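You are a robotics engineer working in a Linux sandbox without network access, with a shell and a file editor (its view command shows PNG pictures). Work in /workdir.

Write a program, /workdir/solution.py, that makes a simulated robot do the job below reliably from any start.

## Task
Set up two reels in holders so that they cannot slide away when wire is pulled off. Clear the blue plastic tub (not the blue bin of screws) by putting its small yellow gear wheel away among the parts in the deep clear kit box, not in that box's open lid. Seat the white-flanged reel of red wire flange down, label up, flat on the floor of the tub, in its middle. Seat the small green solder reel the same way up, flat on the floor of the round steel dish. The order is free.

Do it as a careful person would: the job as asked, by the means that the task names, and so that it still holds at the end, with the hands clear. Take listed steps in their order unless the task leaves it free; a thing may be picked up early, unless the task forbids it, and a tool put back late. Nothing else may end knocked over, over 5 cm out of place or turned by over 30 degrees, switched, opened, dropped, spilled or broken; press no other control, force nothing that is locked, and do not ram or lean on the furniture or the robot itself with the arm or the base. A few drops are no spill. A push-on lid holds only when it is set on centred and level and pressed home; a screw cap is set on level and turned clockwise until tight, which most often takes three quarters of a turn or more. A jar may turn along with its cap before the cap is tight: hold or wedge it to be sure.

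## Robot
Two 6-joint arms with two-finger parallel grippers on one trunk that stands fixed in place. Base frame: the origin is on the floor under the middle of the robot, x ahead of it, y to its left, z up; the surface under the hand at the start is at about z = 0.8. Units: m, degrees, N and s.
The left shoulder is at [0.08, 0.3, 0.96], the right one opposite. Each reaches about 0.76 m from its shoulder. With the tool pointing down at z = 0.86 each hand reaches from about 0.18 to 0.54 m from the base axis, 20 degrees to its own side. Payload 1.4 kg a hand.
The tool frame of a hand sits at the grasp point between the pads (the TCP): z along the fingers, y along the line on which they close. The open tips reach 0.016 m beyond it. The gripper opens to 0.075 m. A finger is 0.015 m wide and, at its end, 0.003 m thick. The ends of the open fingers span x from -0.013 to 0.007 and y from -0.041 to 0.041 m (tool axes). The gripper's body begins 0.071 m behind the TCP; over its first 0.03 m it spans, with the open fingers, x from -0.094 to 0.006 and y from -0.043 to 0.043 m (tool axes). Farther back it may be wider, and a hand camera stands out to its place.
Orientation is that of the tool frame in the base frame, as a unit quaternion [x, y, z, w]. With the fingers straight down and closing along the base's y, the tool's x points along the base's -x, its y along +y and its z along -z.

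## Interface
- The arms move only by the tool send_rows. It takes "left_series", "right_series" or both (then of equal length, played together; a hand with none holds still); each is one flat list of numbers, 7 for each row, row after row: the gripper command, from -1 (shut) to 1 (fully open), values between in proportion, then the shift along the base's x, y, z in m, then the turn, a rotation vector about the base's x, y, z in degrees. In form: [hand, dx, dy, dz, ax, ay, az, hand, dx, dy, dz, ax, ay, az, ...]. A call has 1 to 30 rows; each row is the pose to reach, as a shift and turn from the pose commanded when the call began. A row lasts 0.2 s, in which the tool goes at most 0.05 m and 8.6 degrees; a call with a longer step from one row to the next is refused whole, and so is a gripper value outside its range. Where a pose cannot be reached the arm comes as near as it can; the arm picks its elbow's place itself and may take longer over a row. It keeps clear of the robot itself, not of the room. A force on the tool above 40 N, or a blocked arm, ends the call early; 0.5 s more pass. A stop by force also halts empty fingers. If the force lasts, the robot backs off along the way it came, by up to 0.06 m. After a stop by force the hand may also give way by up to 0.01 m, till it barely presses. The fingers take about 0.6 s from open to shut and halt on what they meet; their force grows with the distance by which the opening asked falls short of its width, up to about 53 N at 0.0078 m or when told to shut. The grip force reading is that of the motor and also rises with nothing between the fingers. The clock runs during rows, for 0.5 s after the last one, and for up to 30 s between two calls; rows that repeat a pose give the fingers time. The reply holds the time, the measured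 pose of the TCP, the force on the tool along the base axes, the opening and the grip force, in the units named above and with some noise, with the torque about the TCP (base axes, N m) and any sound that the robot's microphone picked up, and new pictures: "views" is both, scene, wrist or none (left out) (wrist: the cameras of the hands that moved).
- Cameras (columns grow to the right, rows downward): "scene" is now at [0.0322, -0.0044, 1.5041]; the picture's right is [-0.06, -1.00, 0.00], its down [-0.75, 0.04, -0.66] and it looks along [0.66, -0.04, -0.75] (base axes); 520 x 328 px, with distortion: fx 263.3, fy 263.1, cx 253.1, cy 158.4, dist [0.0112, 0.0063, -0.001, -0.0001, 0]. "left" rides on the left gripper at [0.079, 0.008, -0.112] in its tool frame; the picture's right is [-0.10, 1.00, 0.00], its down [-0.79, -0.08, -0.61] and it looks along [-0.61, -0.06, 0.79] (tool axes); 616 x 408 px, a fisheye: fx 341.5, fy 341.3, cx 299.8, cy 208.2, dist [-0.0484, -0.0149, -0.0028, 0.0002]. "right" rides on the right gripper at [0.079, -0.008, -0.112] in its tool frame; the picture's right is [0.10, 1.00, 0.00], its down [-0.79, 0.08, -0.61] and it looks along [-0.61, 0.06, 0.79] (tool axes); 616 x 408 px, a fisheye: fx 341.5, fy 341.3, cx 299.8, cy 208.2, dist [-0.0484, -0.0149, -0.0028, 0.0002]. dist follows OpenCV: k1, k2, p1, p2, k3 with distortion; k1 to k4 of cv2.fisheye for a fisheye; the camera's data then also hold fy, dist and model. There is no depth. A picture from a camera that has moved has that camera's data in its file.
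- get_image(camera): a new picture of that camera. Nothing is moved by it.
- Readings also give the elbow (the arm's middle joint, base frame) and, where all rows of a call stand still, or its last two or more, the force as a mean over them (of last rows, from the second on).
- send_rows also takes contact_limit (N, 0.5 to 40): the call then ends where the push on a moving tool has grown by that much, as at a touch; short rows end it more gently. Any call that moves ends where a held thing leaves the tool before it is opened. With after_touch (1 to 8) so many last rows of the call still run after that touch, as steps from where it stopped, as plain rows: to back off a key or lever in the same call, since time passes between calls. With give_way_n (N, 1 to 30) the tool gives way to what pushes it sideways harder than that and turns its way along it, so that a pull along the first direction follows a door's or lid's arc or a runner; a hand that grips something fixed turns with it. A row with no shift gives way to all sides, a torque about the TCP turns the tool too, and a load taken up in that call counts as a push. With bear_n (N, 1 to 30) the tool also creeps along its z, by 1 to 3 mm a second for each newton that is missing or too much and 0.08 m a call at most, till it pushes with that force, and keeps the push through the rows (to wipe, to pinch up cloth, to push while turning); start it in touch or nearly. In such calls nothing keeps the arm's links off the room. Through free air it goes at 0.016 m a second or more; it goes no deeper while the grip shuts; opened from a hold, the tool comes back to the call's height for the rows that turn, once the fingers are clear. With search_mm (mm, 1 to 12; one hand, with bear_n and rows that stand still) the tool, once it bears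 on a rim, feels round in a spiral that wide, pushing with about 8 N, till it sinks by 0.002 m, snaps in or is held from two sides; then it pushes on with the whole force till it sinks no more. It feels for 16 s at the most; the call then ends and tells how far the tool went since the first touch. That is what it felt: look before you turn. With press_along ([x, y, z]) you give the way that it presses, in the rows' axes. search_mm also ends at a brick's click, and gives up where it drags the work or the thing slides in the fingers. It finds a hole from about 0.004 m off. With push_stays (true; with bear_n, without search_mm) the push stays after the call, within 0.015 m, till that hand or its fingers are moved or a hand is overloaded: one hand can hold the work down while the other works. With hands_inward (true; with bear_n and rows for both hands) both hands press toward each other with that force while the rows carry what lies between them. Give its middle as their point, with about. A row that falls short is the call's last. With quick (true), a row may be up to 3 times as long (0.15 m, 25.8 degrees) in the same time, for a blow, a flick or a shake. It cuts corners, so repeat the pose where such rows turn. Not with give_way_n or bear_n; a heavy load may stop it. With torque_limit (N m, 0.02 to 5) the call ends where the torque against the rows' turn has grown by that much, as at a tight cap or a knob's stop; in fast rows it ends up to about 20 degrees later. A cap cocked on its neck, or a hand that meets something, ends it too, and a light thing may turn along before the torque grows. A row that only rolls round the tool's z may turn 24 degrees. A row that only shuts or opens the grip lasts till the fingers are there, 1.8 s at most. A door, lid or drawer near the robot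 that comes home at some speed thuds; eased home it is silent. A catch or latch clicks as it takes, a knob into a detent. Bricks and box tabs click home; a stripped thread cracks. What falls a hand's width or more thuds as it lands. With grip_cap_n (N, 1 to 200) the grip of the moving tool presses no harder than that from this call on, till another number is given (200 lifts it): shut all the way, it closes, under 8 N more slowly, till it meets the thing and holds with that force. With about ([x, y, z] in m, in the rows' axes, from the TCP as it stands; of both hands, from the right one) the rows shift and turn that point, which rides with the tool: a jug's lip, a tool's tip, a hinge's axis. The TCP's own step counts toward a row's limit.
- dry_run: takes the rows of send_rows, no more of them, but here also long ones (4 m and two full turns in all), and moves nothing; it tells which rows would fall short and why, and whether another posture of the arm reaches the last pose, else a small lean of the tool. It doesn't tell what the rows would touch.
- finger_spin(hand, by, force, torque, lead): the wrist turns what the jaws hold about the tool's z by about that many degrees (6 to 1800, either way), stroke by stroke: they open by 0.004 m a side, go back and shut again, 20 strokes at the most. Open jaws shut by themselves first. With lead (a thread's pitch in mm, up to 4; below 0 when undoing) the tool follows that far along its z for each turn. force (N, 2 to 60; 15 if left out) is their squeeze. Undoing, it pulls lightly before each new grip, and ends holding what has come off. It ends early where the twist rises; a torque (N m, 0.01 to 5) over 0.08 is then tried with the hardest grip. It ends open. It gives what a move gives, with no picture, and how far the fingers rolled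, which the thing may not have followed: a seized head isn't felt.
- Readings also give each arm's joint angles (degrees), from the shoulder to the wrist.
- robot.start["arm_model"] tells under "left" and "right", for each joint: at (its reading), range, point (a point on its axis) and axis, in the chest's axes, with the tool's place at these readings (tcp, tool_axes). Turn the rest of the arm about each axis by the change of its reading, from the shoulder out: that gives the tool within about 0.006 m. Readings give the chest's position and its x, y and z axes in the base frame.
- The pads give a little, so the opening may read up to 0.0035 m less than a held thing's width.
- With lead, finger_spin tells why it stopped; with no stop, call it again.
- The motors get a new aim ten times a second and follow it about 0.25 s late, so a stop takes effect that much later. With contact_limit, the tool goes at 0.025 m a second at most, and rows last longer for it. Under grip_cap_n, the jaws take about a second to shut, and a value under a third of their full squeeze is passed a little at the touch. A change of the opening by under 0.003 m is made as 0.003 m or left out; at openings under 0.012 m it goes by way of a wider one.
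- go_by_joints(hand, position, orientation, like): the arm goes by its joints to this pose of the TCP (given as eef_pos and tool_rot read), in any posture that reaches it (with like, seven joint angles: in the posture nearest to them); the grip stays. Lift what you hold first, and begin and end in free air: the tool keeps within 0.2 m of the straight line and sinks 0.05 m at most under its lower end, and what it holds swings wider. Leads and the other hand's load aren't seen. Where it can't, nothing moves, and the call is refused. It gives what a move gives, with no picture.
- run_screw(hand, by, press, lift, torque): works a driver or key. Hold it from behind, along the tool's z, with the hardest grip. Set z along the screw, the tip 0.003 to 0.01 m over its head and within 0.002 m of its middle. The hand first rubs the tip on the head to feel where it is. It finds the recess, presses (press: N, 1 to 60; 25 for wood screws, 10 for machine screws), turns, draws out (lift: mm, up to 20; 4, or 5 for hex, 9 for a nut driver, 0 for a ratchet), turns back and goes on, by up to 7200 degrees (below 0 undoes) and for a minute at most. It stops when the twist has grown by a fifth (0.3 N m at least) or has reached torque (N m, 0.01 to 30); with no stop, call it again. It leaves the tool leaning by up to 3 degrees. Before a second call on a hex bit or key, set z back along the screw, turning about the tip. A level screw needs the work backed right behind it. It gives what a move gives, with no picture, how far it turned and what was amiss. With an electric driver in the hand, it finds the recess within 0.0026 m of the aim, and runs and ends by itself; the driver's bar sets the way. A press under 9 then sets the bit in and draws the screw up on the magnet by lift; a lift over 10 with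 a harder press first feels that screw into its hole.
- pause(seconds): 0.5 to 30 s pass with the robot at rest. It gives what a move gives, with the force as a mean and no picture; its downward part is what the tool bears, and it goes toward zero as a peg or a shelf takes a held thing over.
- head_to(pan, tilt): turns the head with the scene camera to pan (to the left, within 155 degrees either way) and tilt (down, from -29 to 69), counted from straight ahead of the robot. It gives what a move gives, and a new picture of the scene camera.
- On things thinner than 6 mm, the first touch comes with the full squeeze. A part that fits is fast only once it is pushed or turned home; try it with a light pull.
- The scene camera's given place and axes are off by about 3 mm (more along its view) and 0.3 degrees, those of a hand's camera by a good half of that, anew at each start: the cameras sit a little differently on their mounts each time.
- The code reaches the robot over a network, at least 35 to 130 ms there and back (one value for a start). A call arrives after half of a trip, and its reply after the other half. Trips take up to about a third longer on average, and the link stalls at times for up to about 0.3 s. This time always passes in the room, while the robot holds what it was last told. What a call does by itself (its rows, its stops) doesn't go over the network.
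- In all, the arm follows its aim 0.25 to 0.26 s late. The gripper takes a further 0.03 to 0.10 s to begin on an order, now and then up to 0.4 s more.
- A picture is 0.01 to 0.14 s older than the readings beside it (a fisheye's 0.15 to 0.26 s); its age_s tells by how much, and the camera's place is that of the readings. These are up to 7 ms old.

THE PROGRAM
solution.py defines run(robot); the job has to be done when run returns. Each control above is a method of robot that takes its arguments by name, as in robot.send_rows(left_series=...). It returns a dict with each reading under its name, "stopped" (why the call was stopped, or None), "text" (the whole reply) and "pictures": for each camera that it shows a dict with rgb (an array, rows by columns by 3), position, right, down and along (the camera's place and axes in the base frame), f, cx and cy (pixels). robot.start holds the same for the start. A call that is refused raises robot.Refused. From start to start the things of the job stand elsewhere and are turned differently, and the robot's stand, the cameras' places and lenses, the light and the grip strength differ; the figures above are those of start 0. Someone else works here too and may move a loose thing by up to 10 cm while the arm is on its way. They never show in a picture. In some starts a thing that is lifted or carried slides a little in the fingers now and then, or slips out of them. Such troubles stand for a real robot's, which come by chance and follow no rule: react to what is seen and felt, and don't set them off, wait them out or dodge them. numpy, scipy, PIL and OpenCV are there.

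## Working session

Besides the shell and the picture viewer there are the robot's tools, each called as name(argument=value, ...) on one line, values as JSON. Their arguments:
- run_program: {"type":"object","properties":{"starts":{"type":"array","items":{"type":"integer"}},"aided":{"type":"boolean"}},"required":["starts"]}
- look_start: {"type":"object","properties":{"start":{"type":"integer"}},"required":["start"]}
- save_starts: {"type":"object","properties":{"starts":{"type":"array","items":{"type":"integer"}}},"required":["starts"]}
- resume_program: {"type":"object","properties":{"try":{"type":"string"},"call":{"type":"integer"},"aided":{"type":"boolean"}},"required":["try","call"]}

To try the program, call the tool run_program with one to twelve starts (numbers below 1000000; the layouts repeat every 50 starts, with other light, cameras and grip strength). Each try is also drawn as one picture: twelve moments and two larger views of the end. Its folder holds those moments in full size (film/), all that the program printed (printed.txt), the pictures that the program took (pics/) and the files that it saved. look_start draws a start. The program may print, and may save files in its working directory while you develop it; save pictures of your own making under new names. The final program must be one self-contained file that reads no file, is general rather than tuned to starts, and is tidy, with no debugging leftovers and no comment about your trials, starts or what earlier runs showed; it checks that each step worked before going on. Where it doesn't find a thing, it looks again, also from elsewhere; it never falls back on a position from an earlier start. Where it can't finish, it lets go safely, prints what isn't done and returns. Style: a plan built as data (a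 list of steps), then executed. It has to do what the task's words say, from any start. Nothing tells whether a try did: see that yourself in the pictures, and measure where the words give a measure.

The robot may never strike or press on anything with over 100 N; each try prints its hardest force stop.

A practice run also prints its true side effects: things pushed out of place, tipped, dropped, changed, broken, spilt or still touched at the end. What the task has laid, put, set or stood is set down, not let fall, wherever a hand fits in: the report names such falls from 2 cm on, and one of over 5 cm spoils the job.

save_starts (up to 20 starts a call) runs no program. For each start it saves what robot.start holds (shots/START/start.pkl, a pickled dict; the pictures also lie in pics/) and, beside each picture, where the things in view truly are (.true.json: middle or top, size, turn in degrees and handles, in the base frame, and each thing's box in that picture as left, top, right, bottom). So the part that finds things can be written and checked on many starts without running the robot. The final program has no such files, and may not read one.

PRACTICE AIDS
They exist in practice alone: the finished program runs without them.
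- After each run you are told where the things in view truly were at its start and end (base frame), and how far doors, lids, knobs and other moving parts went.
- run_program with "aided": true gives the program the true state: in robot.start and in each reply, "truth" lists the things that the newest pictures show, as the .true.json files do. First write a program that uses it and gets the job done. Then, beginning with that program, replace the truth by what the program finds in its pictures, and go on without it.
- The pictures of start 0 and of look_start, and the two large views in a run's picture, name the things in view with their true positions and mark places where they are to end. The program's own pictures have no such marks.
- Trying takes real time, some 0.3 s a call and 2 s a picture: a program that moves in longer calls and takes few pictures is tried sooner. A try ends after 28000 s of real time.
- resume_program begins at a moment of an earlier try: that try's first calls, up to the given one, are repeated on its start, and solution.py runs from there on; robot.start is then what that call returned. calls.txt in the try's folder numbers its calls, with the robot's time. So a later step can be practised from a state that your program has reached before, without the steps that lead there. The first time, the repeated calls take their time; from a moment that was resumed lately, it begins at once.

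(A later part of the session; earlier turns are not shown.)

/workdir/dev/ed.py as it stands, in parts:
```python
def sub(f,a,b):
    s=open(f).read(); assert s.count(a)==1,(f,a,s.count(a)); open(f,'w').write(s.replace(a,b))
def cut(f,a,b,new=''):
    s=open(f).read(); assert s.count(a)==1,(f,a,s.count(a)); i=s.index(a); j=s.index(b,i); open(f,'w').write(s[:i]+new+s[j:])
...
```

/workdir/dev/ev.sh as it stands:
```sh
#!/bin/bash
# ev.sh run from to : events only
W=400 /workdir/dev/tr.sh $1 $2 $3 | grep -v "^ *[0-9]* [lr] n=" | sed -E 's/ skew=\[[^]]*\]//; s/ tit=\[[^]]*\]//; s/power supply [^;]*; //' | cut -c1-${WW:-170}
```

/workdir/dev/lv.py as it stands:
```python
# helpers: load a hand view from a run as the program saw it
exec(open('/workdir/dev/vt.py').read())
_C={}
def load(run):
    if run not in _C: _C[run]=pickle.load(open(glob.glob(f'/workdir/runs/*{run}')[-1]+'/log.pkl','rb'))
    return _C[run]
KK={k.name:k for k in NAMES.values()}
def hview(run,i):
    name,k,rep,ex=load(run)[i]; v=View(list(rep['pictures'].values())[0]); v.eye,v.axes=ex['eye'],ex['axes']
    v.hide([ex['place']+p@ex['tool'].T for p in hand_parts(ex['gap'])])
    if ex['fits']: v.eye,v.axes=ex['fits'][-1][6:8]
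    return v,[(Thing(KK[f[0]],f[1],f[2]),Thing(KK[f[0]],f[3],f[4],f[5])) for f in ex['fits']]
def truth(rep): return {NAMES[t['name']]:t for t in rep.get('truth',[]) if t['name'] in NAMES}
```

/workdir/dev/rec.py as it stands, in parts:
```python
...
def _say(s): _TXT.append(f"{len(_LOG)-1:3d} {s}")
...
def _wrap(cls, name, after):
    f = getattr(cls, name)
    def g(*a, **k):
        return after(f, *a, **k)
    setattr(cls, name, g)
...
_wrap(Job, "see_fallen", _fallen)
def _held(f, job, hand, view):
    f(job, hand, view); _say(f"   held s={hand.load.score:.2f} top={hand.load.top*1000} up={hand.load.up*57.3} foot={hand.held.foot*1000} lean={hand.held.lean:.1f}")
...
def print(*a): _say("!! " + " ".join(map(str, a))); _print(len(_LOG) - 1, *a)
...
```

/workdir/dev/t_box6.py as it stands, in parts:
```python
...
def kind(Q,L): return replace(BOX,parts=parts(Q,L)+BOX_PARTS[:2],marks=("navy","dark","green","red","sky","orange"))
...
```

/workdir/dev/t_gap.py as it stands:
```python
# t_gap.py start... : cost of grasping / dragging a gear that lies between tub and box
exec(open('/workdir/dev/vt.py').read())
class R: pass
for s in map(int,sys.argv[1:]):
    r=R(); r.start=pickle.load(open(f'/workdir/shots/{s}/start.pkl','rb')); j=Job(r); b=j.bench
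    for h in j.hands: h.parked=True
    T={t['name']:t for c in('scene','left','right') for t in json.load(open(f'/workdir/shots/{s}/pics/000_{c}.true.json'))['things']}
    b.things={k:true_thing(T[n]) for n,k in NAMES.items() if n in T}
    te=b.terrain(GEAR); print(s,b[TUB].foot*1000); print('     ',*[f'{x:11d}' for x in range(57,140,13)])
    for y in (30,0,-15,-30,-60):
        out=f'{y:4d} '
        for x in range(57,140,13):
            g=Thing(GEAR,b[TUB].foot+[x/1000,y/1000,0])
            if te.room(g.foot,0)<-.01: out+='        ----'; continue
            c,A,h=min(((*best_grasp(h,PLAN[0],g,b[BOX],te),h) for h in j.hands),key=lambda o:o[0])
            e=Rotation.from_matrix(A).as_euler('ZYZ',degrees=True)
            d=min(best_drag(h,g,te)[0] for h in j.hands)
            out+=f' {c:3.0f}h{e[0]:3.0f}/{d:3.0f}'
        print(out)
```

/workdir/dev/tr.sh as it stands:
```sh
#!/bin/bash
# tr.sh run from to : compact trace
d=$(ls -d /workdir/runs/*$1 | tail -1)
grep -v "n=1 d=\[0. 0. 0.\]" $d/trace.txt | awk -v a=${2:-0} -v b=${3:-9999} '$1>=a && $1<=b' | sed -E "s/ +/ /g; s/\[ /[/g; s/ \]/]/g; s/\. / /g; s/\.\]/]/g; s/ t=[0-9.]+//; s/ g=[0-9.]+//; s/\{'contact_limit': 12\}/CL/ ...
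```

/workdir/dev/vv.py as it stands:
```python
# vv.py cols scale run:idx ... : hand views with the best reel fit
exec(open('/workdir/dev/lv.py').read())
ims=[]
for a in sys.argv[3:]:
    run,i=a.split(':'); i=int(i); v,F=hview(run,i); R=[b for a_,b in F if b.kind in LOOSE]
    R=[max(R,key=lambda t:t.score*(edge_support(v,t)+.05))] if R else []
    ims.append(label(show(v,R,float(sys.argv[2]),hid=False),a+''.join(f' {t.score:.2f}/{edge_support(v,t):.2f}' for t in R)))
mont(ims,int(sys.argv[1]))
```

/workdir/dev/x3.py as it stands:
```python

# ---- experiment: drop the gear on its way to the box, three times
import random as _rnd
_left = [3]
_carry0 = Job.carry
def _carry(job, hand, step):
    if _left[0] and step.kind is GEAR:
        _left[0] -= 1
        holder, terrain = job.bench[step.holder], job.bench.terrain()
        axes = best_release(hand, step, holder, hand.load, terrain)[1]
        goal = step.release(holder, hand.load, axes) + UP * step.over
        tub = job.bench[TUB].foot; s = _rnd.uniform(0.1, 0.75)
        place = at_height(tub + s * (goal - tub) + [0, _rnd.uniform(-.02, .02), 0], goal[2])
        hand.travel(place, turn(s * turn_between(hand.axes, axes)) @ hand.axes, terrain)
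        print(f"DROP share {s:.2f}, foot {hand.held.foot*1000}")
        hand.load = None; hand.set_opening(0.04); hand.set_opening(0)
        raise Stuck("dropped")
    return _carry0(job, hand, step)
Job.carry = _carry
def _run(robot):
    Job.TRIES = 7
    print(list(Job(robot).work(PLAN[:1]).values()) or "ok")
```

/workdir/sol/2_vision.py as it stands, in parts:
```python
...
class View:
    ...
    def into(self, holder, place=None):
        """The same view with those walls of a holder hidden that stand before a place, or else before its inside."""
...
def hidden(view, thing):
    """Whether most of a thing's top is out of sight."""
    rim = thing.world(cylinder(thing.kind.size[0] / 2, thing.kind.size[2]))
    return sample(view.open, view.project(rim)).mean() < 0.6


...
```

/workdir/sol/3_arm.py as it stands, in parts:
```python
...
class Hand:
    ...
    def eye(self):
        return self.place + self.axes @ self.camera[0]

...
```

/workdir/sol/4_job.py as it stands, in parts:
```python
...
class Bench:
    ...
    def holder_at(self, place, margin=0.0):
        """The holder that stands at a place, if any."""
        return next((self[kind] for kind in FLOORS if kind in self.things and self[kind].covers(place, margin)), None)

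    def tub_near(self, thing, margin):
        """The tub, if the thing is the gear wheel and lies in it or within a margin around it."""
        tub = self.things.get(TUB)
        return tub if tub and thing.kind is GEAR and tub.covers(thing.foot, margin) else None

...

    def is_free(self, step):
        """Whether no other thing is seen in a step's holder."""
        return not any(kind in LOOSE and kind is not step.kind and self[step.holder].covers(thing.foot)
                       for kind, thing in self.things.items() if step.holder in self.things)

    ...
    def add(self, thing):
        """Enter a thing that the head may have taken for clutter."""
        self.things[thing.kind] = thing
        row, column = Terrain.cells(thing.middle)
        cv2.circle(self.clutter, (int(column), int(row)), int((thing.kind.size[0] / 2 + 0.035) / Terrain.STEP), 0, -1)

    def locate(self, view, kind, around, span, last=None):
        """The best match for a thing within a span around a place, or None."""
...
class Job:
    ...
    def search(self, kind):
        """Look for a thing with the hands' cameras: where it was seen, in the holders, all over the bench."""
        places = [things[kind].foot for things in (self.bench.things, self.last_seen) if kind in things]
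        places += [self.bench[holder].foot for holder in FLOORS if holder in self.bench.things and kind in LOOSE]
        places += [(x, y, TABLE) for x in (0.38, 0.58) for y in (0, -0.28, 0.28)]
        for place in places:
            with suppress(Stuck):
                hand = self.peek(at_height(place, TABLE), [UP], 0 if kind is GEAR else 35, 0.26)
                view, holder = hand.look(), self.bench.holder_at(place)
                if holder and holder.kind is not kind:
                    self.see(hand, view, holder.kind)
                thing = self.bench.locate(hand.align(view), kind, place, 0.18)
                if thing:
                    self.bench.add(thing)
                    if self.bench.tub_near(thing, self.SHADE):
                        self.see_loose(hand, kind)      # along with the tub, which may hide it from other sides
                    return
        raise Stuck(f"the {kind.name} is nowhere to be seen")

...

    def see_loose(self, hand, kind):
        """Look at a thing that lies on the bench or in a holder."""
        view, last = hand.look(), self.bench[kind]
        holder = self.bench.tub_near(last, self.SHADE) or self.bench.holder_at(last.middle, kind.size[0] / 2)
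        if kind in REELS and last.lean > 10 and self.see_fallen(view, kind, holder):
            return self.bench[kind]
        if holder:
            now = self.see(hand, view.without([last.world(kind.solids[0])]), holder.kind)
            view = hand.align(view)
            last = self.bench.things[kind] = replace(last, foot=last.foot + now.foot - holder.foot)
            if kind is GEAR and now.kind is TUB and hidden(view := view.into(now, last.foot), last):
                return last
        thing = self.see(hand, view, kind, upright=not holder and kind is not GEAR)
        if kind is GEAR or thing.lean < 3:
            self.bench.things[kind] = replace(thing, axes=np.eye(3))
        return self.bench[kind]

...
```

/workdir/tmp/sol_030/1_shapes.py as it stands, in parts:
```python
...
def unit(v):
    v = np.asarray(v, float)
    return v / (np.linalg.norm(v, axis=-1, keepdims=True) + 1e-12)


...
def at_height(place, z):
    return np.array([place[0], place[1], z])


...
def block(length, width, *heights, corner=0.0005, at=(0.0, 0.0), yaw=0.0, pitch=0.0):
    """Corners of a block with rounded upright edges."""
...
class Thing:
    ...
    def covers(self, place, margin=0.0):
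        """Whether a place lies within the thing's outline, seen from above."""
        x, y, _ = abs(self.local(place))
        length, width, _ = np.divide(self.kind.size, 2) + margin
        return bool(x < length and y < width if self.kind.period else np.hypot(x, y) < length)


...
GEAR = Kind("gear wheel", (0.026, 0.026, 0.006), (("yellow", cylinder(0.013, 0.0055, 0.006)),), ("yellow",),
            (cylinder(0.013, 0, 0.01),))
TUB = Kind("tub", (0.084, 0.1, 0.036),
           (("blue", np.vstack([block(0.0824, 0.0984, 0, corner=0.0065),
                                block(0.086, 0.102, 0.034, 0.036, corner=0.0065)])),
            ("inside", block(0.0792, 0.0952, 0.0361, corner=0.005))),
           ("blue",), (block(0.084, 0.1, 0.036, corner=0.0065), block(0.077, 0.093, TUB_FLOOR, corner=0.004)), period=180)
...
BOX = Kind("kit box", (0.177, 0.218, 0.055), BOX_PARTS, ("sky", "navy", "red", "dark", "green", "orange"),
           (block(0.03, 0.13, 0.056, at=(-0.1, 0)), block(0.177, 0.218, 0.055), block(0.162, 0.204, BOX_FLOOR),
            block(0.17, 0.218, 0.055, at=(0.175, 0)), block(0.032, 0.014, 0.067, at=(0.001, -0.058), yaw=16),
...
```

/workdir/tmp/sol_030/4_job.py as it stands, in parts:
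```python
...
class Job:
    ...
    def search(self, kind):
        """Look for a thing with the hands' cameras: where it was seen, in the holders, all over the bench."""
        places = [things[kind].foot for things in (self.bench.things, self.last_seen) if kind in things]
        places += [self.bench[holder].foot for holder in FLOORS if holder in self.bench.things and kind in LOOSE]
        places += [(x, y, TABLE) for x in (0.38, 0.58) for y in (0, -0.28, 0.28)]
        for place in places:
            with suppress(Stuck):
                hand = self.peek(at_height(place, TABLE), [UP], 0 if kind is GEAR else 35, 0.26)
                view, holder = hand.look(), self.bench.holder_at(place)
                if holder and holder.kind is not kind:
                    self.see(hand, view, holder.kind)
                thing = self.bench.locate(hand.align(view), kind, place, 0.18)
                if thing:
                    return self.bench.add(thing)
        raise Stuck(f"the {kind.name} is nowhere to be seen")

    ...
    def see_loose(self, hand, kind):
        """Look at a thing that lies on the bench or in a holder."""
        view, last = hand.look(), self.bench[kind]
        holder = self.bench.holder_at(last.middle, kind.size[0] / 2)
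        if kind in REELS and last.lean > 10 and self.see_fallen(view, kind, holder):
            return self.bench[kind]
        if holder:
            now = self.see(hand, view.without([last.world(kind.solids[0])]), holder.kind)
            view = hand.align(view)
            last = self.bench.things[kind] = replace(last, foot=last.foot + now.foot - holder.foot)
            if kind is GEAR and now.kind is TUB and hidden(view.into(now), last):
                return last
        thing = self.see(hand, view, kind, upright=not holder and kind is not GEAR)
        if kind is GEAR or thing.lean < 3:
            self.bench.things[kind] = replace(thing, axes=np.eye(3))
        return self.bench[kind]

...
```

run_program(starts=[50,52,83], aided=true)

```text
start 50: the program ran to its end; ended at 369 s after 259 calls; force stops 0; side effects: gear was dropped, not set down; gear wheel was let fall 8 cm into its place; picture: runs/031_start50/film.png
truly, at the start (base frame, m): gear wheel middle [0.48, -0.08, 0.809], turned -180.0 degrees; deep kit box middle [0.714, -0.085, 0.827], turned 157.0 degrees; wire reel middle [0.367, -0.24, 0.822], turned -77.0 degrees; plastic cell tub middle [0.48, -0.08, 0.818], turned -180.0 degrees; solder reel middle [0.332, 0.212, 0.813], turned 72.0 degrees; dish top [0.501, 0.145, 0.814], turned -82.0 degrees; marker pen middle [0.33, -0.41, 0.809], turned -100.0 degrees; voltage knob middle [0.483, -0.427, 0.884], turned to 0.0 degrees (shut 0.0, open 270.0); supply power button middle [0.54, -0.346, 0.829], slid to -0.0 (shut 0.0, open 0.003); cross screwdriver middle [0.558, 0.385, 0.815], turned -87.0 degrees; steel parts dish middle [0.501, 0.145, 0.815], turned -82.0 degrees; bench power supply middle [0.561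, -0.42, 0.864], turned -120.0 degrees; hex key middle [0.607, 0.455, 0.802], turned -100.0 degrees; masking tape middle [0.4, -0.57, 0.812], turned -180.0 degrees; deep kit box catch middle [0.601, -0.084, 0.854], turned to 90.0 degrees (shut 0.0, open 90.0); servo plug middle [0.616, -0.088, 0.857], turned 167.0 degrees
truly, at the end (base frame, m): gear wheel middle [0.565, -0.069, 0.805], turned 175.0 degrees; deep kit box middle [0.714, -0.085, 0.827], turned 157.0 degrees; wire reel middle [0.367, -0.24, 0.822], turned -77.0 degrees; plastic cell tub middle [0.475, -0.073, 0.818], turned -179.0 degrees; solder reel middle [0.332, 0.212, 0.813], turned 72.0 degrees; dish top [0.501, 0.145, 0.814], turned -82.0 degrees; marker pen middle [0.33, -0.41, 0.809], turned -100.0 degrees; voltage knob middle [0.483, -0.427, 0.884], turned to 0.0 degrees (shut 0.0, open 270.0); masking tape middle [0.4, -0.57, 0.812], turned -180.0 degrees; output button middle [0.521, -0.379, 0.829], slid to -0.0 (shut 0.0, open 0.003); bench power supply middle [0.561, -0.42, 0.864], turned -120.0 degrees; supply power button middle [0.54, -0.346, 0.829], slid to -0.0 (shut 0.0, open 0.003); cross screwdriver middle [0.558, 0.385, 0.815], turned -87.0 degrees; wire offcut middle [0.382, -0.715, 0.802], turned -80.0 degrees; wire offcut middle [0.451, -0.692, 0.802], turned -150.0 degrees; hex key middle [0.607, 0.455, 0.802], turned -100.0 degrees
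truly, parts that move: voltage knob turns from 0 (shut) to 270 (open) degrees: 0 at the start, 0 to 0 on the way, 0 at the end; supply power button slides from 0 (shut) to 3 (open) mm: -0 at the start, -0 to -0 on the way, -0 at the end; deep kit box catch turns from 0 (shut) to 90 (open) degrees: 90 at the start, 90 to 90 on the way, 90 at the end; servo horn turns from -90 (shut) to 90 (open) degrees: -0 at the start, -0 to -0 on the way, -0 at the end; deep kit box catch turns from 0 (shut) to 90 (open) degrees: 90 at the start, 90 to 90 on the way, 90 at the end; deep kit box catch turns from 0 (shut) to 90 (open) degrees: 90 at the start, 90 to 90 on the way, 90 at the end; thumb stick turns from -25 (shut) to 25 (open) degrees: -0 at the start, -0 to -0 on the way, -0 at the end; output button slides from 0 (shut) to 3 (open) mm: -0 at the start, -0 to -0 on the way, -0 at the end
38 DROP share 0.50, foot [577.2 -69.3 883.6]
40 gear wheel in the kit box, try 1: dropped
54 gear wheel in the kit box, try 2: the tub doesn't show in the left hand's camera
114 gear wheel in the kit box, try 3: the tub doesn't show in the right hand's camera
138 gear wheel in the kit box, try 4: the tub doesn't show in the right hand's camera
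162 gear wheel in the kit box, try 5: the tub doesn't show in the left hand's camera
188 gear wheel in the kit box, try 6: the tub doesn't show in the right hand's camera
249 gear wheel in the kit box, try 7: the tub doesn't show in the right hand's camera
259 ["the tub doesn't show in the right hand's camera"]

start 52: the program ran to its end; ended at 431 s after 311 calls; force stops 0; side effects: gear was dropped, not set down; gear wheel was let fall 9 cm into its place; picture: runs/031_start52/film.png
truly, at the start (base frame, m): gear wheel middle [0.53, -0.08, 0.809], turned -180.0 degrees; deep kit box middle [0.764, -0.085, 0.827], turned 157.0 degrees; wire reel middle [0.369, -0.198, 0.822], turned -63.0 degrees; plastic cell tub middle [0.53, -0.08, 0.818], turned -180.0 degrees; solder reel middle [0.439, 0.279, 0.813], turned -74.0 degrees; dish top [0.509, 0.078, 0.814], turned 131.0 degrees; marker pen middle [0.38, -0.41, 0.809], turned -100.0 degrees; voltage knob middle [0.533, -0.427, 0.884], turned to 0.0 degrees (shut 0.0, open 270.0); output button middle [0.571, -0.379, 0.829], slid to -0.0 (shut 0.0, open 0.003); supply power button middle [0.59, -0.346, 0.829], slid to -0.0 (shut 0.0, open 0.003); cross screwdriver middle [0.608, 0.385, 0.815], turned -87.0 degrees; bench power supply middle [0.611, -0.42, 0.864], turned -120.0 degrees; steel parts dish middle [0.509, 0.078, 0.815], turned 131.0 degrees; masking tape middle [0.45, -0.57, 0.812], turned -180.0 degrees; hex key middle [0.657, 0.455, 0.802], turned -100.0 degrees; deep kit box catch middle [0.651, -0.084, 0.854], turned to 90.0 degrees (shut 0.0, open 90.0)
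truly, at the end (base frame, m): deep kit box middle [0.764, -0.085, 0.827], turned 157.0 degrees; wire reel middle [0.369, -0.198, 0.822], turned -63.0 degrees; plastic cell tub middle [0.525, -0.082, 0.818], turned 179.0 degrees; solder reel middle [0.439, 0.279, 0.813], turned -74.0 degrees; dish top [0.509, 0.078, 0.814], turned 131.0 degrees; marker pen middle [0.38, -0.41, 0.809], turned -100.0 degrees; voltage knob middle [0.533, -0.427, 0.884], turned to 0.0 degrees (shut 0.0, open 270.0); masking tape middle [0.45, -0.57, 0.812], turned -180.0 degrees; output button middle [0.571, -0.379, 0.829], slid to -0.0 (shut 0.0, open 0.003); supply power button middle [0.59, -0.346, 0.829], slid to -0.0 (shut 0.0, open 0.003); bench power supply middle [0.611, -0.42, 0.864], turned -120.0 degrees; wire offcut middle [0.432, -0.715, 0.802], turned -80.0 degrees; cross screwdriver middle [0.608, 0.385, 0.815], turned -87.0 degrees; hex key middle [0.657, 0.455, 0.802], turned -100.0 degrees
truly, parts that move: voltage knob turns from 0 (shut) to 270 (open) degrees: 0 at the start, 0 to 0 on the way, 0 at the end; output button slides from 0 (shut) to 3 (open) mm: -0 at the start, -0 to -0 on the way, -0 at the end; supply power button slides from 0 (shut) to 3 (open) mm: -0 at the start, -0 to -0 on the way, -0 at the end; deep kit box catch turns from 0 (shut) to 90 (open) degrees: 90 at the start, 90 to 90 on the way, 90 at the end; deep kit box catch turns from 0 (shut) to 90 (open) degrees: 90 at the start, 90 to 90 on the way, 90 at the end; deep kit box catch turns from 0 (shut) to 90 (open) degrees: 90 at the start, 90 to 90 on the way, 90 at the end; thumb stick turns from -25 (shut) to 25 (open) degrees: -0 at the start, -0 to -0 on the way, -0 at the end; servo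 horn turns from -90 (shut) to 90 (open) degrees: -0 at the start, -0 to -0 on the way, -0 at the end
39 DROP share 0.11, foot [559.8 -97.8 873.5]
41 gear wheel in the kit box, try 1: dropped
90 DROP share 0.30, foot [593.  -99.7 894. ]
92 gear wheel in the kit box, try 2: dropped
144 gear wheel in the kit box, try 3: the gear wheel doesn't show in the right hand's camera
232 gear wheel in the kit box, try 4: the tub doesn't show in the right hand's camera
256 gear wheel in the kit box, try 5: the tub doesn't show in the right hand's camera
292 gear wheel in the kit box, try 6: the tub doesn't show in the right hand's camera
307 gear wheel in the kit box, try 7: no hand can get at the gear wheel
311 ['no hand can get at the gear wheel']

start 83: the program ran to its end; ended at 681 s after 418 calls; force stops 0; side effects: ribbon packet was pushed out of place; gear was dropped, not set down; gear wheel was let fall 7 cm into its place; picture: runs/031_start83/film.png
truly, at the start (base frame, m): gear wheel middle [0.43, -0.13, 0.809], turned -180.0 degrees; deep kit box middle [0.664, -0.135, 0.827], turned 157.0 degrees; wire reel middle [0.434, -0.247, 0.822], turned 36.0 degrees; plastic cell tub middle [0.43, -0.13, 0.818], turned -180.0 degrees; solder reel middle [0.309, 0.204, 0.813], turned -120.0 degrees; dish top [0.489, 0.115, 0.814], turned -112.0 degrees; cross screwdriver middle [0.508, 0.335, 0.815], turned -87.0 degrees; supply power button middle [0.49, -0.396, 0.829], slid to -0.0 (shut 0.0, open 0.003); output button middle [0.471, -0.429, 0.829], slid to -0.0 (shut 0.0, open 0.003); voltage knob middle [0.433, -0.477, 0.884], turned to 0.0 degrees (shut 0.0, open 270.0); hex key middle [0.557, 0.405, 0.802], turned -100.0 degrees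; bench power supply middle [0.511, -0.47, 0.864], turned -120.0 degrees; marker pen middle [0.28, -0.46, 0.809], turned -100.0 degrees; steel parts dish middle [0.489, 0.115, 0.815], turned -112.0 degrees; deep kit box catch middle [0.551, -0.134, 0.854], turned to 90.0 degrees (shut 0.0, open 90.0); servo plug middle [0.566, -0.138, 0.857], turned 167.0 degrees
truly, at the end (base frame, m): gear wheel middle [0.525, -0.136, 0.802], turned -88.0 degrees; deep kit box middle [0.652, -0.119, 0.827], turned 176.0 degrees; wire reel middle [0.434, -0.247, 0.822], turned 36.0 degrees; plastic cell tub middle [0.417, -0.127, 0.818], turned -175.0 degrees; solder reel middle [0.309, 0.204, 0.813], turned -120.0 degrees; dish top [0.489, 0.115, 0.814], turned -112.0 degrees; marker pen middle [0.28, -0.46, 0.809], turned -100.0 degrees; voltage knob middle [0.433, -0.477, 0.884], turned to 0.0 degrees (shut 0.0, open 270.0); output button middle [0.471, -0.429, 0.829], slid to -0.0 (shut 0.0, open 0.003); supply power button middle [0.49, -0.396, 0.829], slid to -0.0 (shut 0.0, open 0.003); masking tape middle [0.35, -0.62, 0.812], turned -180.0 degrees; bench power supply middle [0.511, -0.47, 0.864], turned -120.0 degrees; cross screwdriver middle [0.508, 0.335, 0.815], turned -87.0 degrees; hex key middle [0.557, 0.405, 0.802], turned -100.0 degrees; wire offcut middle [0.401, -0.742, 0.802], turned -150.0 degrees; wire offcut middle [0.332, -0.765, 0.802], turned -80.0 degrees
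truly, parts that move: supply power button slides from 0 (shut) to 3 (open) mm: -0 at the start, -0 to -0 on the way, -0 at the end; output button slides from 0 (shut) to 3 (open) mm: -0 at the start, -0 to -0 on the way, -0 at the end; voltage knob turns from 0 (shut) to 270 (open) degrees: 0 at the start, 0 to 0 on the way, 0 at the end; deep kit box catch turns from 0 (shut) to 90 (open) degrees: 90 at the start, 88 to 90 on the way, 90 at the end; deep kit box catch turns from 0 (shut) to 90 (open) degrees: 90 at the start, 89.9 to 90 on the way, 89.9 at the end; deep kit box catch turns from 0 (shut) to 90 (open) degrees: 90 at the start, 90 to 90 on the way, 90 at the end; thumb stick turns from -25 (shut) to 25 (open) degrees: -0 at the start, -0 to -0 on the way, 0 at the end; servo horn turns from -90 (shut) to 90 (open) degrees: -0 at the start, -0 to -0 on the way, 0 at the end
35 DROP share 0.20, foot [ 473.4 -106.9  882.5]
37 gear wheel in the kit box, try 1: dropped
55 gear wheel in the kit box, try 2: the tub doesn't show in the left hand's camera
110 gear wheel in the kit box, try 3: the gear wheel slipped out of the fingers
196 gear wheel in the kit box, try 4: the tub doesn't show in the right hand's camera
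251 gear wheel in the kit box, try 5: the gear wheel doesn't show in the right hand's camera
349 DROP share 0.25, foot [ 483.7 -134.6  885. ]
351 gear wheel in the kit box, try 6: dropped
415 gear wheel in the kit box, try 7: the gear wheel doesn't show in the right hand's camera
418 ["the gear wheel doesn't show in the right hand's camera"]
```

```bash
cd /workdir && WW=130 dev/ev.sh 031_start50 40 140 | grep -v SURVEY | head -60; cat > dev/imgs.py <<'E'
exec(open('/workdir/dev/lv.py').read())
print([i for i,(n,k,r,ex) in enumerate(load(sys.argv[1])) if n=='get_image' and int(sys.argv[2])<=i<=int(sys.argv[3])])
E
python3 dev/imgs.py 031_start50 40 190
```

```text
 40 !! gear wheel in the kit box, try 1: dropped
 45 == search
 45 == peek
 50 see tub s=0.99/0.92 at=[480.1 -73.5 805.9] moved=[0.2 0.6 5.4]
 50 see gear wheel s=0.95/0.87 at=[566.3 -67.9 805.7] moved=[6.5 -6.3 -1.2] lean=0.4
 50 == approach
 50 best_grasp left cost=4.0 head=-16 tilt=40 roll=0
 50 best_grasp right cost=5.7 head=-5 tilt=30 roll=0
 54 !! gear wheel in the kit box, try 2: the tub doesn't show in the left hand's camera
 64 == search
 64 == peek
 70 see tub s=0.98/0.69 at=[480.5 -66 796.6] moved=[4.1 7.6 -9.4]
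 70 see gear wheel s=0.95/0.92 at=[567.2 -56.5 797.8] moved=[1.5 -4 10.9] lean=0.1
 70 == approach
 70 best_grasp left cost=8.3 head=-45 tilt=50 roll=-0
 70 best_grasp right cost=10.7 head=6 tilt=30 roll=0
 75 see tub s=0.94/0.65 at=[484.2 -74 790.8] moved=[3.7 -8 -5.7]
 75 see gear wheel s=0.77/0.91 at=[570.9 -71.5 792.1] moved=[0 -7 0] lean=0.7
 75 best_grasp left cost=15.0 head=-46 tilt=45 roll=0
 75 == straddle
 84 see tub s=0.89/0.55 at=[486.6 -72 790.3] moved=[2.4 2.1 -0.5]
 88 see tub s=0.93/0.59 at=[486.9 -71.6 790.6] moved=[0.3 0.4 0.3]
 95 see tub s=0.95/0.68 at=[485 -71.4 792.3] moved=[-1.9 0.2 1.7]
 95 see gear wheel s=0.82/0.54 at=[541.3 -32.5 803.2] moved=[-30.4 36.4 9.6] lean=3.3
104 == approach
104 best_drag left cost=5.2 head=-65 tilt=40 roll=0
104 best_drag right cost=4.6 head=9 tilt=25 roll=0
114 !! gear wheel in the kit box, try 3: the tub doesn't show in the right hand's camera
121 == search
121 == peek
126 see tub s=0.99/0.92 at=[475 -73 806.9] moved=[-6.4 0.8 14.6]
126 see gear wheel s=0.94/0.87 at=[566.4 -68.5 803] moved=[12.1 -0.7 -13.1] lean=0.6
126 == approach
126 best_grasp left cost=7.6 head=-41 tilt=40 roll=0
126 best_grasp right cost=6.5 head=-25 tilt=30 roll=-0
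129 see tub s=0.54/0.16 at=[490.7 -67.8 806.8] moved=[15.7 5.3 -0.2]
129 best_grasp right cost=6.9 head=-16 tilt=35 roll=0
129 == straddle
138 !! gear wheel in the kit box, try 4: the tub doesn't show in the right hand's camera
[48, 50, 54, 68, 70, 75, 84, 88, 95, 114, 124, 126, 129, 138, 155, 157, 162, 176, 178, 181, 188]
```

```bash
cd /workdir && python3 dev/vv.py 3 0.75 031_start50:{54,75,84,95,114,129,138,162,188} 2>&1 | tail -3
```

```text
(no output)
```

View /workdir/tmp/m.png

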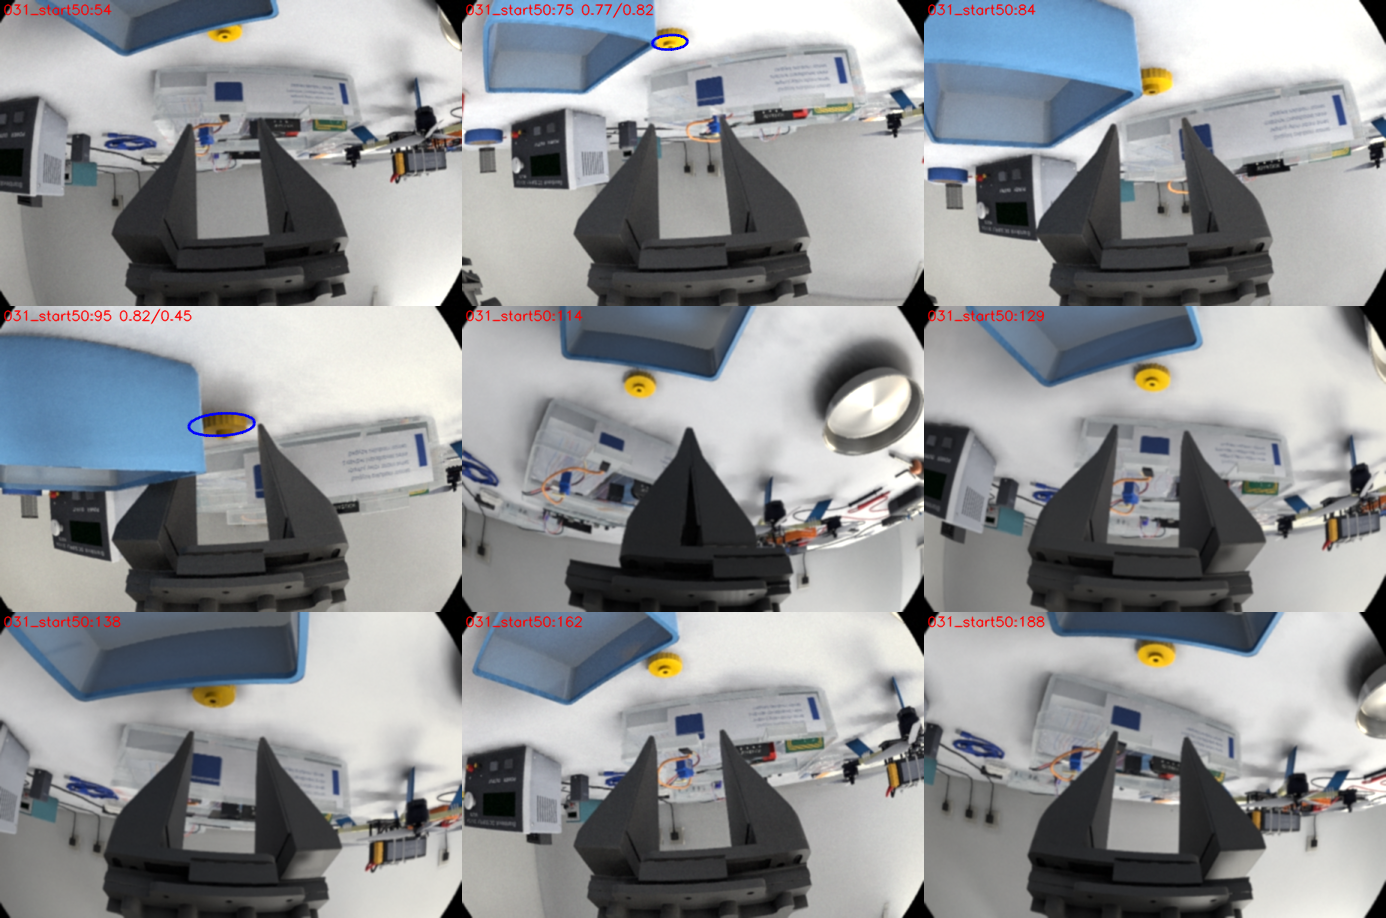

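```bash
cd /workdir && cat dev/mv.py; python3 dev/mv.py 031_start83 2>&1 | cut -c1-150 | head -30
```

```text
# mv.py run : when things truly moved (aided)
exec(open('/workdir/dev/lv.py').read())
L=load(sys.argv[1]); last={}; only=sys.argv[2:] 
for i,(n,k,rep,ex) in enumerate(L):
    for t in rep.get('truth',[]):
        if t['name'] in NAMES and (not only or any(o in t['name'] for o in only)):
            c=np.array(t['centre']); p=last.get(t['name'])
            if p is None or np.linalg.norm(c-p[0])>.0019 or abs(t['tilt']-p[1])>3:
                print(i,t['name'][:12],np.round(c*1000).astype(int),t['tilt'],end=' | '); last[t['name']]=(c,t['tilt'])
print()
0 gear wheel [ 430 -130  809] 0 | 0 deep kit box [ 664 -135  827] 0 | 0 wire reel [ 434 -247  822] 0 | 0 plastic cell [ 430 -130  818] 0 | 0 solder re
```

```bash
cd /workdir && python3 dev/mv.py 031_start83 gear box tub | fold -w 200; python3 - <<'E'
import pickle,glob
L=pickle.load(open('/workdir/runs/031_start83/log.pkl','rb'))
last=None
for i,(n,k,r,e) in enumerate(L):
    for t in r.get('truth',[]):
        if t['name']=='deep kit box' and (last is None or abs(t['yaw']-last)>.9): print(i,t['yaw'],end='; '); last=t['yaw']
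E
```

```text
0 gear wheel [ 430 -130  809] 0 | 0 deep kit box [ 664 -135  827] 0 | 0 plastic cell [ 430 -130  818] 0 | 24 plastic cell [ 431 -124  818] 0 | 27 gear wheel [ 425 -132  809] 1 | 28 gear wheel [ 426 -1
31  815] 1 | 31 gear wheel [ 426 -131  820] 1 | 32 gear wheel [ 427 -130  830] 1 | 33 gear wheel [ 427 -130  840] 1 | 34 gear wheel [ 426 -131  849] 1 | 35 gear wheel [ 471 -112  887] 3 | 36 gear whee
l [ 505 -115  802] 180 | 92 gear wheel [ 510 -108  812] 117 | 92 deep kit box [ 662 -137  827] 0 | 96 gear wheel [ 507 -107  812] 115 | 97 deep kit box [ 660 -138  830] 1 | 100 gear wheel [ 506 -109  
812] 107 | 101 gear wheel [ 504 -112  813] 90 | 101 deep kit box [ 655 -140  834] 3 | 105 deep kit box [ 654 -140  836] 4 | 106 deep kit box [ 654 -139  839] 6 | 107 deep kit box [ 653 -138  844] 9 | 
108 deep kit box [ 652 -138  847] 11 | 109 deep kit box [ 650 -136  852] 15 | 110 deep kit box [ 650 -117  827] 0 | 333 plastic cell [ 429 -124  818] 0 | 334 deep kit box [ 652 -119  827] 0 | 338 gear
 wheel [ 507 -112  813] 90 | 340 gear wheel [ 507 -113  817] 90 | 341 gear wheel [ 508 -113  823] 90 | 344 gear wheel [ 507 -113  826] 90 | 345 gear wheel [ 507 -113  833] 90 | 346 gear wheel [ 508 -1
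13  842] 90 | 347 gear wheel [ 509 -113  854] 90 | 348 gear wheel [ 509 -113  860] 90 | 349 gear wheel [ 483 -138  886] 80 | 350 gear wheel [ 525 -136  802] 180 | 396 plastic cell [ 423 -125  818] 0 |
 397 plastic cell [ 418 -126  818] 0 | 
0 157.0; 92 158.0; 110 175.0; 334 176.0; 
```

```bash
cd /workdir && W=150 dev/tr.sh 031_start83 66 110 | cut -c1-150 | head -70; python3 dev/imgs.py 031_start83 66 110
```

```text
 66 SURVEY power supply [511.1 -466.1 800] 0.84; kit box [668.3 -131.5 800] 0.75; tub [437.2 -122 792.4] 0.90; dish [493 119 800] 0.52; wire reel [436
 66 == search
 66 == peek
 67 r n=18 d=[247.2 288.8 -88.5] w=[22.6 20.6 -54.7] err=[-0.4 -1 5.2] at=[508.4 -132.2 932.3] F=[-7.7 -0.9 -1.8] gap=75.1 
 71 see tub s=0.98/0.90 at=[428.3 -118.1 797.8] moved=[-8.9 3.9 5.4] skew=[2 1.1 -0.6] tit=[6.9 -79.6 99.9]
 71 see gear wheel s=0.95/0.88 at=[504.9 -107.1 797.8] moved=[16.7 -9.7 -5.8] lean=0.3 skew=[2 1.1 -0.6] tit=[-11.3 -4.5 130.5]
 71 == approach
 71 best_grasp left cost=12.1 head=3 tilt=40 roll=0
 71 best_grasp right cost=6.0 head=-32 tilt=10 roll=0
 72 r n=16 d=[-14.5 31.8 -57.2] w=[-23.3 -13.2 42] err=[0.7 0.7 -1.6] at=[494.7 -99.7 873.6] F=[2.1 0.2 -0.5] gap=38.1 
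 74 see tub s=0.94/0.71 at=[429.5 -118.3 799.2] moved=[1.2 -0.2 1.4] skew=[2.6 0.7 -0.8] tit=[51.2 -50.1 30.5]
 74 see gear wheel s=0.89/0.83 at=[505.9 -109.7 800.1] moved=[-0.2 -2.4 0.9] lean=1.0 skew=[2.6 0.7 -0.8] tit=[-3 -1.5 69]
 74 best_grasp right cost=2.5 head=-32 tilt=10 roll=0
 74 == straddle
 75 r n=2 d=[7.2 -7.4 0] w=[0.5 -0.4 0.4] err=[-2.7 1.6 0.4] at=[499.2 -105.6 873.9] F=[-4.3 -1.2 -0.4] gap=38.1 
 76 r n=1 d=[0.6 -0.4 -6] w=[0.4 0 -0.3] err=[2.1 0.3 2.6] at=[501.9 -105.7 870.5] F=[4.6 2.4 2.3] gap=38.1 
 77 r n=1 d=[-0.8 -0.4 -6.1] w=[-0.1 0.3 -0.1] err=[0.4 0.8 3] at=[501.5 -105.3 867.4] F=[0.5 0.4 1.1] gap=38.1 
 78 r n=1 d=[-0.4 -0.8 -6] w=[-0.1 0.2 -0.2] err=[-0.7 0.4 -3.3] at=[500.4 -105.7 858.1] F=[2.8 2.6 1.8] gap=38.1 
 79 r n=1 d=[1.2 -1.1 -9.9] w=[0 0 -0.1] err=[0.3 0.9 2.2] at=[501.9 -105.9 850.4] F=[2.4 0.8 2] gap=38.1 
 80 r n=1 d=[0.1 -0.8 -2.9] w=[-0.1 0.2 -0] err=[-0.5 -0.4 -1.6] at=[501.5 -107.1 845.9] F=[-11.6 -4.5 0.1] gap=38.1 
 82 see tub s=0.96/0.62 at=[429.9 -119.6 798.9] moved=[0.4 -1.3 -0.3] skew=[2.4 0.6 -0.7] tit=[55.1 -48.3 -0.5]
 82 see gear wheel s=0.86/0.77 at=[506.5 -111.3 800.4] moved=[0.1 -0.3 0.7] lean=1.5 skew=[2.4 0.6 -0.7] tit=[0.2 -0.5 38]
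 83 r n=1 d=[0.2 -0.4 -6] w=[0 -0.1 0.1] err=[1.1 0.4 3.5] at=[502.9 -107.5 841.4] F=[0.7 0.2 1.4] gap=38.1 
 84 r n=1 d=[-0.5 -0.5 -6] w=[-0 0 0.2] err=[0.2 -0.3 0.1] at=[502.6 -108.3 835.5] F=[4.1 3.5 1.6] gap=38.1 
 85 r n=1 d=[0 -0.4 -10] w=[-0.1 0.1 0.2] err=[-0.3 0.1 3] at=[502.3 -108.6 828.5] F=[-3.1 -0.8 3.1] gap=38.1 
 86 r n=1 d=[0.2 -0.3 -5.6] w=[-0 0 -0.1] err=[-0.4 1 4.6] at=[502.1 -107.9 827.5] F=[-0.8 -0.2 3.7] gap=37.7 
 87 r n=1 d=[0.3 -0.7 -4.7] w=[-0 -0 -0.2] err=[-0.2 0.8 3.6] at=[502.2 -107.8 826.4] F=[-0.6 -0.1 5.7] gap=37.7 
 88 r n=1 d=[0.2 -0.7 -3.6] w=[-0.2 -0 -0.2] err=[0.5 1.4 -4.7] at=[502.9 -107.1 818.1] F=[-9.1 -1.5 2.4] gap=38.1 
 90 see tub s=0.95/0.54 at=[429.8 -119.5 798.6] moved=[-0.1 0.1 -0.3] skew=[2.5 0.6 -0.7] tit=[52.1 -48.9 -25.8]
 90 see gear wheel s=0.87/0.69 at=[506.1 -111.3 800.4] moved=[-0.3 -0.1 0.2] lean=1.3 skew=[2.5 0.6 -0.7] tit=[-2.8 -2.1 12.6]
 91 r n=6 d=[0 0 0] w=[0 0 0] err=[0.1 0 -0.1] at=[503 -106.9 818.2] F=[-1.9 0.4 4.2] gap=38.1 BEAR 
 91 == pick
 92 r n=3 d=[0 0 0] w=[0 0 0] err=[0.1 -0.3 -0.1] at=[503.1 -107.2 818.1] F=[-2.9 -0.2 3.5] gap=27.4 
 93 r n=1 d=[0 0 6] w=[0 0 0] err=[-0.1 0 -5.5] at=[503 -107.2 818.6] F=[-5.4 -0.6 1.9] gap=27.4 
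 94 r n=1 d=[0.1 0 6] w=[-0 -0.1 -0] err=[-0.5 -0.2 -5.5] at=[502.6 -107.4 819.1] F=[-6.2 -2.8 -0.9] gap=27.4 
 95 r n=1 d=[0.3 0.1 6] w=[-0 -0.1 -0] err=[-0.3 -0 -4.7] at=[502.6 -107.3 820.4] F=[-2.3 -1.1 -1.6] gap=27.4 
 96 r n=1 d=[0.3 0.1 6] w=[-0.1 -0.2 0.1] err=[-2.3 -0.5 -5.4] at=[500.6 -107.7 821] F=[-3.2 -1.2 -3.5] gap=27.4 
 97 r n=1 d=[1.5 0.3 6] w=[-0 -0.6 0.1] err=[-1.8 -0.7 -2.1] at=[500.3 -108.1 824.9] F=[-7.1 -3 -3.9] gap=27.4 
 99 held s=0.87 top=[-2.7 -2 12.4] up=[-9.8 0.4 -56.5] foot=[503.5 -111.5 807.7] lean=1.0
 99 best_release right cost=2.7 head=5 tilt=35 roll=-0
100 r n=1 d=[0 0 6] w=[0 0 0] err=[-1.7 -0.9 -3.1] at=[499.1 -108.3 828.4] F=[0.6 0.1 -2.9] gap=27.4 
101 r n=1 d=[1 0.5 6] w=[0.1 -0.3 -0] err=[-3.9 -1.8 -1.2] at=[496.2 -109.6 833.2] F=[-6.4 -2.7 -4.8] gap=27.4 
102 r n=1 d=[2.8 1.3 10] w=[0.3 -0.9 0] err=[-3.3 -1.3 -7.3] at=[495.7 -109.6 835.9] F=[3.5 1.7 -4.1] gap=27.4 
103 r n=1 d=[3.1 1.3 6] w=[0.3 -1.1 0] err=[-3.7 -0.3 -4.3] at=[495.1 -108.6 837.6] F=[10 4.2 -4] gap=27.4 
104 r n=1 d=[3.4 0.7 6] w=[0.3 -1.2 -0.1] err=[-3.1 -1.4 -5.3] at=[495.4 -109.3 838.3] F=[1.1 0 -5.8] gap=27.4 
105 r n=1 d=[3.2 1.1 6] w=[0.3 -1.1 0] err=[-3.1 -0.5 -3.8] at=[495.5 -108.7 840.5] F=[-1.5 -0.9 -8.1] gap=27.4 
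106 r n=1 d=[3.2 0.8 6] w=[0.2 -1 0] err=[-1.1 -1.4 0.8] at=[497.6 -109.3 847.3] F=[5.4 2.2 -5.9] gap=27.4 
107 r n=1 d=[1.9 1.1 10] w=[0.1 -0.5 0.1] err=[-0.4 0.3 0.1] at=[499.1 -107.9 857.4] F=[-2.2 -1 -6.7] gap=27.4 
108 r n=1 d=[1 0.3 10] w=[0.1 -0.3 -0] err=[0.5 -0.6 -3.1] at=[500.6 -108.2 864.3] F=[-8.4 -3.1 -8.7] gap=27.4 
109 r n=1 d=[0.1 0.5 6] w=[0 -0.2 0.1] err=[0.3 0.5 4.9] at=[501 -107.2 875.2] F=[-5.5 -1.9 -6.9] gap=27.4 
110 r n=8 d=[25.1 -12.4 16.4] w=[-3.2 -14.2 19.8] err=[20.9 7.3 32.3] at=[547 -112.3 923.9] F=[-1.1 0.6 0.8] gap=0.0 stopped in row 6 (right hand): th
110 !! gear wheel in the kit box, try 3: the gear wheel slipped out of the fingers
[69, 71, 74, 82, 90, 99]
```

```bash
cd /workdir && cp tmp/sol_030/2_vision.py sol/ && cat > /tmp/e.py <<'E'
exec(open('/workdir/dev/ed.py').read())
sub(S,'block(0.03, 0.13, 0.056, at=(-0.1, 0))','block(0.04, 0.13, 0.056, at=(-0.105, 0))')
cut(J,'    def tub_near(self','    def is_free(self','''    def beside_tub(self, thing, margin):
        """Whether a thing is the gear wheel and lies outside the tub, within a margin around it."""
        tub = self.things.get(TUB)
        return thing.kind is GEAR and tub and tub.covers(thing.foot, margin) and not tub.covers(thing.foot)

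    def way_out(self, thing):
        """The shift that frees a gear wheel that lies too near a wall of the tub to be taken, or None."""
        if self.beside_tub(thing, 0.024):
            return 0.02 * unit(at_height(thing.foot - self[TUB].foot, 0))
        tub = self.holder_at(thing.foot)
        if thing.kind is GEAR and tub and tub.kind is TUB and not tub.covers(thing.foot, -0.028):
            return at_height(tub.foot - thing.foot, 0)
        return None

''')
sub(J,'''                    self.bench.add(thing)
                    if self.bench.tub_near(thing, self.SHADE):
                        self.see_loose(hand, kind)      # along with the tub, which may hide it from other sides
                    return
''','''                    return self.bench.add(thing)
''')
sub(J,'''        holder = self.bench.tub_near(last, self.SHADE) or self.bench.holder_at(last.middle, kind.size[0] / 2)
''','''        holder = self.bench.holder_at(last.middle, kind.size[0] / 2)
        if self.bench.beside_tub(last, self.SHADE):
            return self.see_shaded(view, last)
''')
sub(J,'hidden(view := view.into(now, last.foot), last)','hidden(view.into(now), last)')
sub(J,'''    def see_loose(self''','''    def see_shaded(self, view, gear):
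        """Follow a gear wheel that the tub may hide, as long as it shows well from above."""
        found = self.bench.locate(view, GEAR, gear.foot, 0.04, gear)
        if found and found.score > 0.55 and unit(view.eye - gear.foot)[2] > 0.4:
            self.bench.things[GEAR] = replace(found, axes=np.eye(3))
        return self.bench[GEAR]

    def see_loose(self''')
sub(R,'def _held(f','''def _shaded(f, job, view, gear):
    t = f(job, view, gear); _say(f"   shaded s={t.score:.2f}/{t.support:.2f} at={t.foot*1000} moved={(t.foot-gear.foot)*1000}"); return t
_wrap(Job, "see_shaded", _shaded)
def _held(f''')
E
python3 /tmp/e.py && dev/mk.sh dev dev/x3.py && python3 dev/t_gap.py 2 33
```

```text
1707 solution.py
2 [530. -80. 800.]
               57          70          83          96         109         122         135
  30   27h  5/ 16   8h 15/  3   4h  9/  3   7h -1/  5  59h -7/ 52        ----        ----
   0   27h -2/ 18   7h  7/  3   5h  7/  5  18h-19/ 51        ----        ----        ----
 -15   27h  1/ 14   6h  6/  3   3h 15/  5        ----        ----        ----        ----
 -30   26h -0/  8   5h  9/  2   4h 14/  3   6h 19/  6  64h 38/  9  63h 58/ 52        ----
 -60    4h-33/  2   2h -3/  1   2h 11/  1   4h 11/  4   6h 15/ 48        ----        ----
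33 [ 430. -130.  800.]
               57          70          83          96         109         122         135
  30   13h  5/  2   2h-11/  1   3h-16/  1   5h-31/  5  58h-35/ 50        ----        ----
   0   13h  2/  3   3h -9/  1   4h  1/  5   9h-18/ 49        ----        ----        ----
 -15   13h -0/  3   2h  9/  1   3h 19/  5        ----        ----        ----        ----
 -30    4h -2/  3   2h 13/  1   3h 12/  3   7h 22/  6  62h 31/ 26  56h 81/ 52        ----
 -60    2h-26/  1   2h-21/  0   2h -1/  1   3h  3/  3   6h  8/ 47        ----        ----
```

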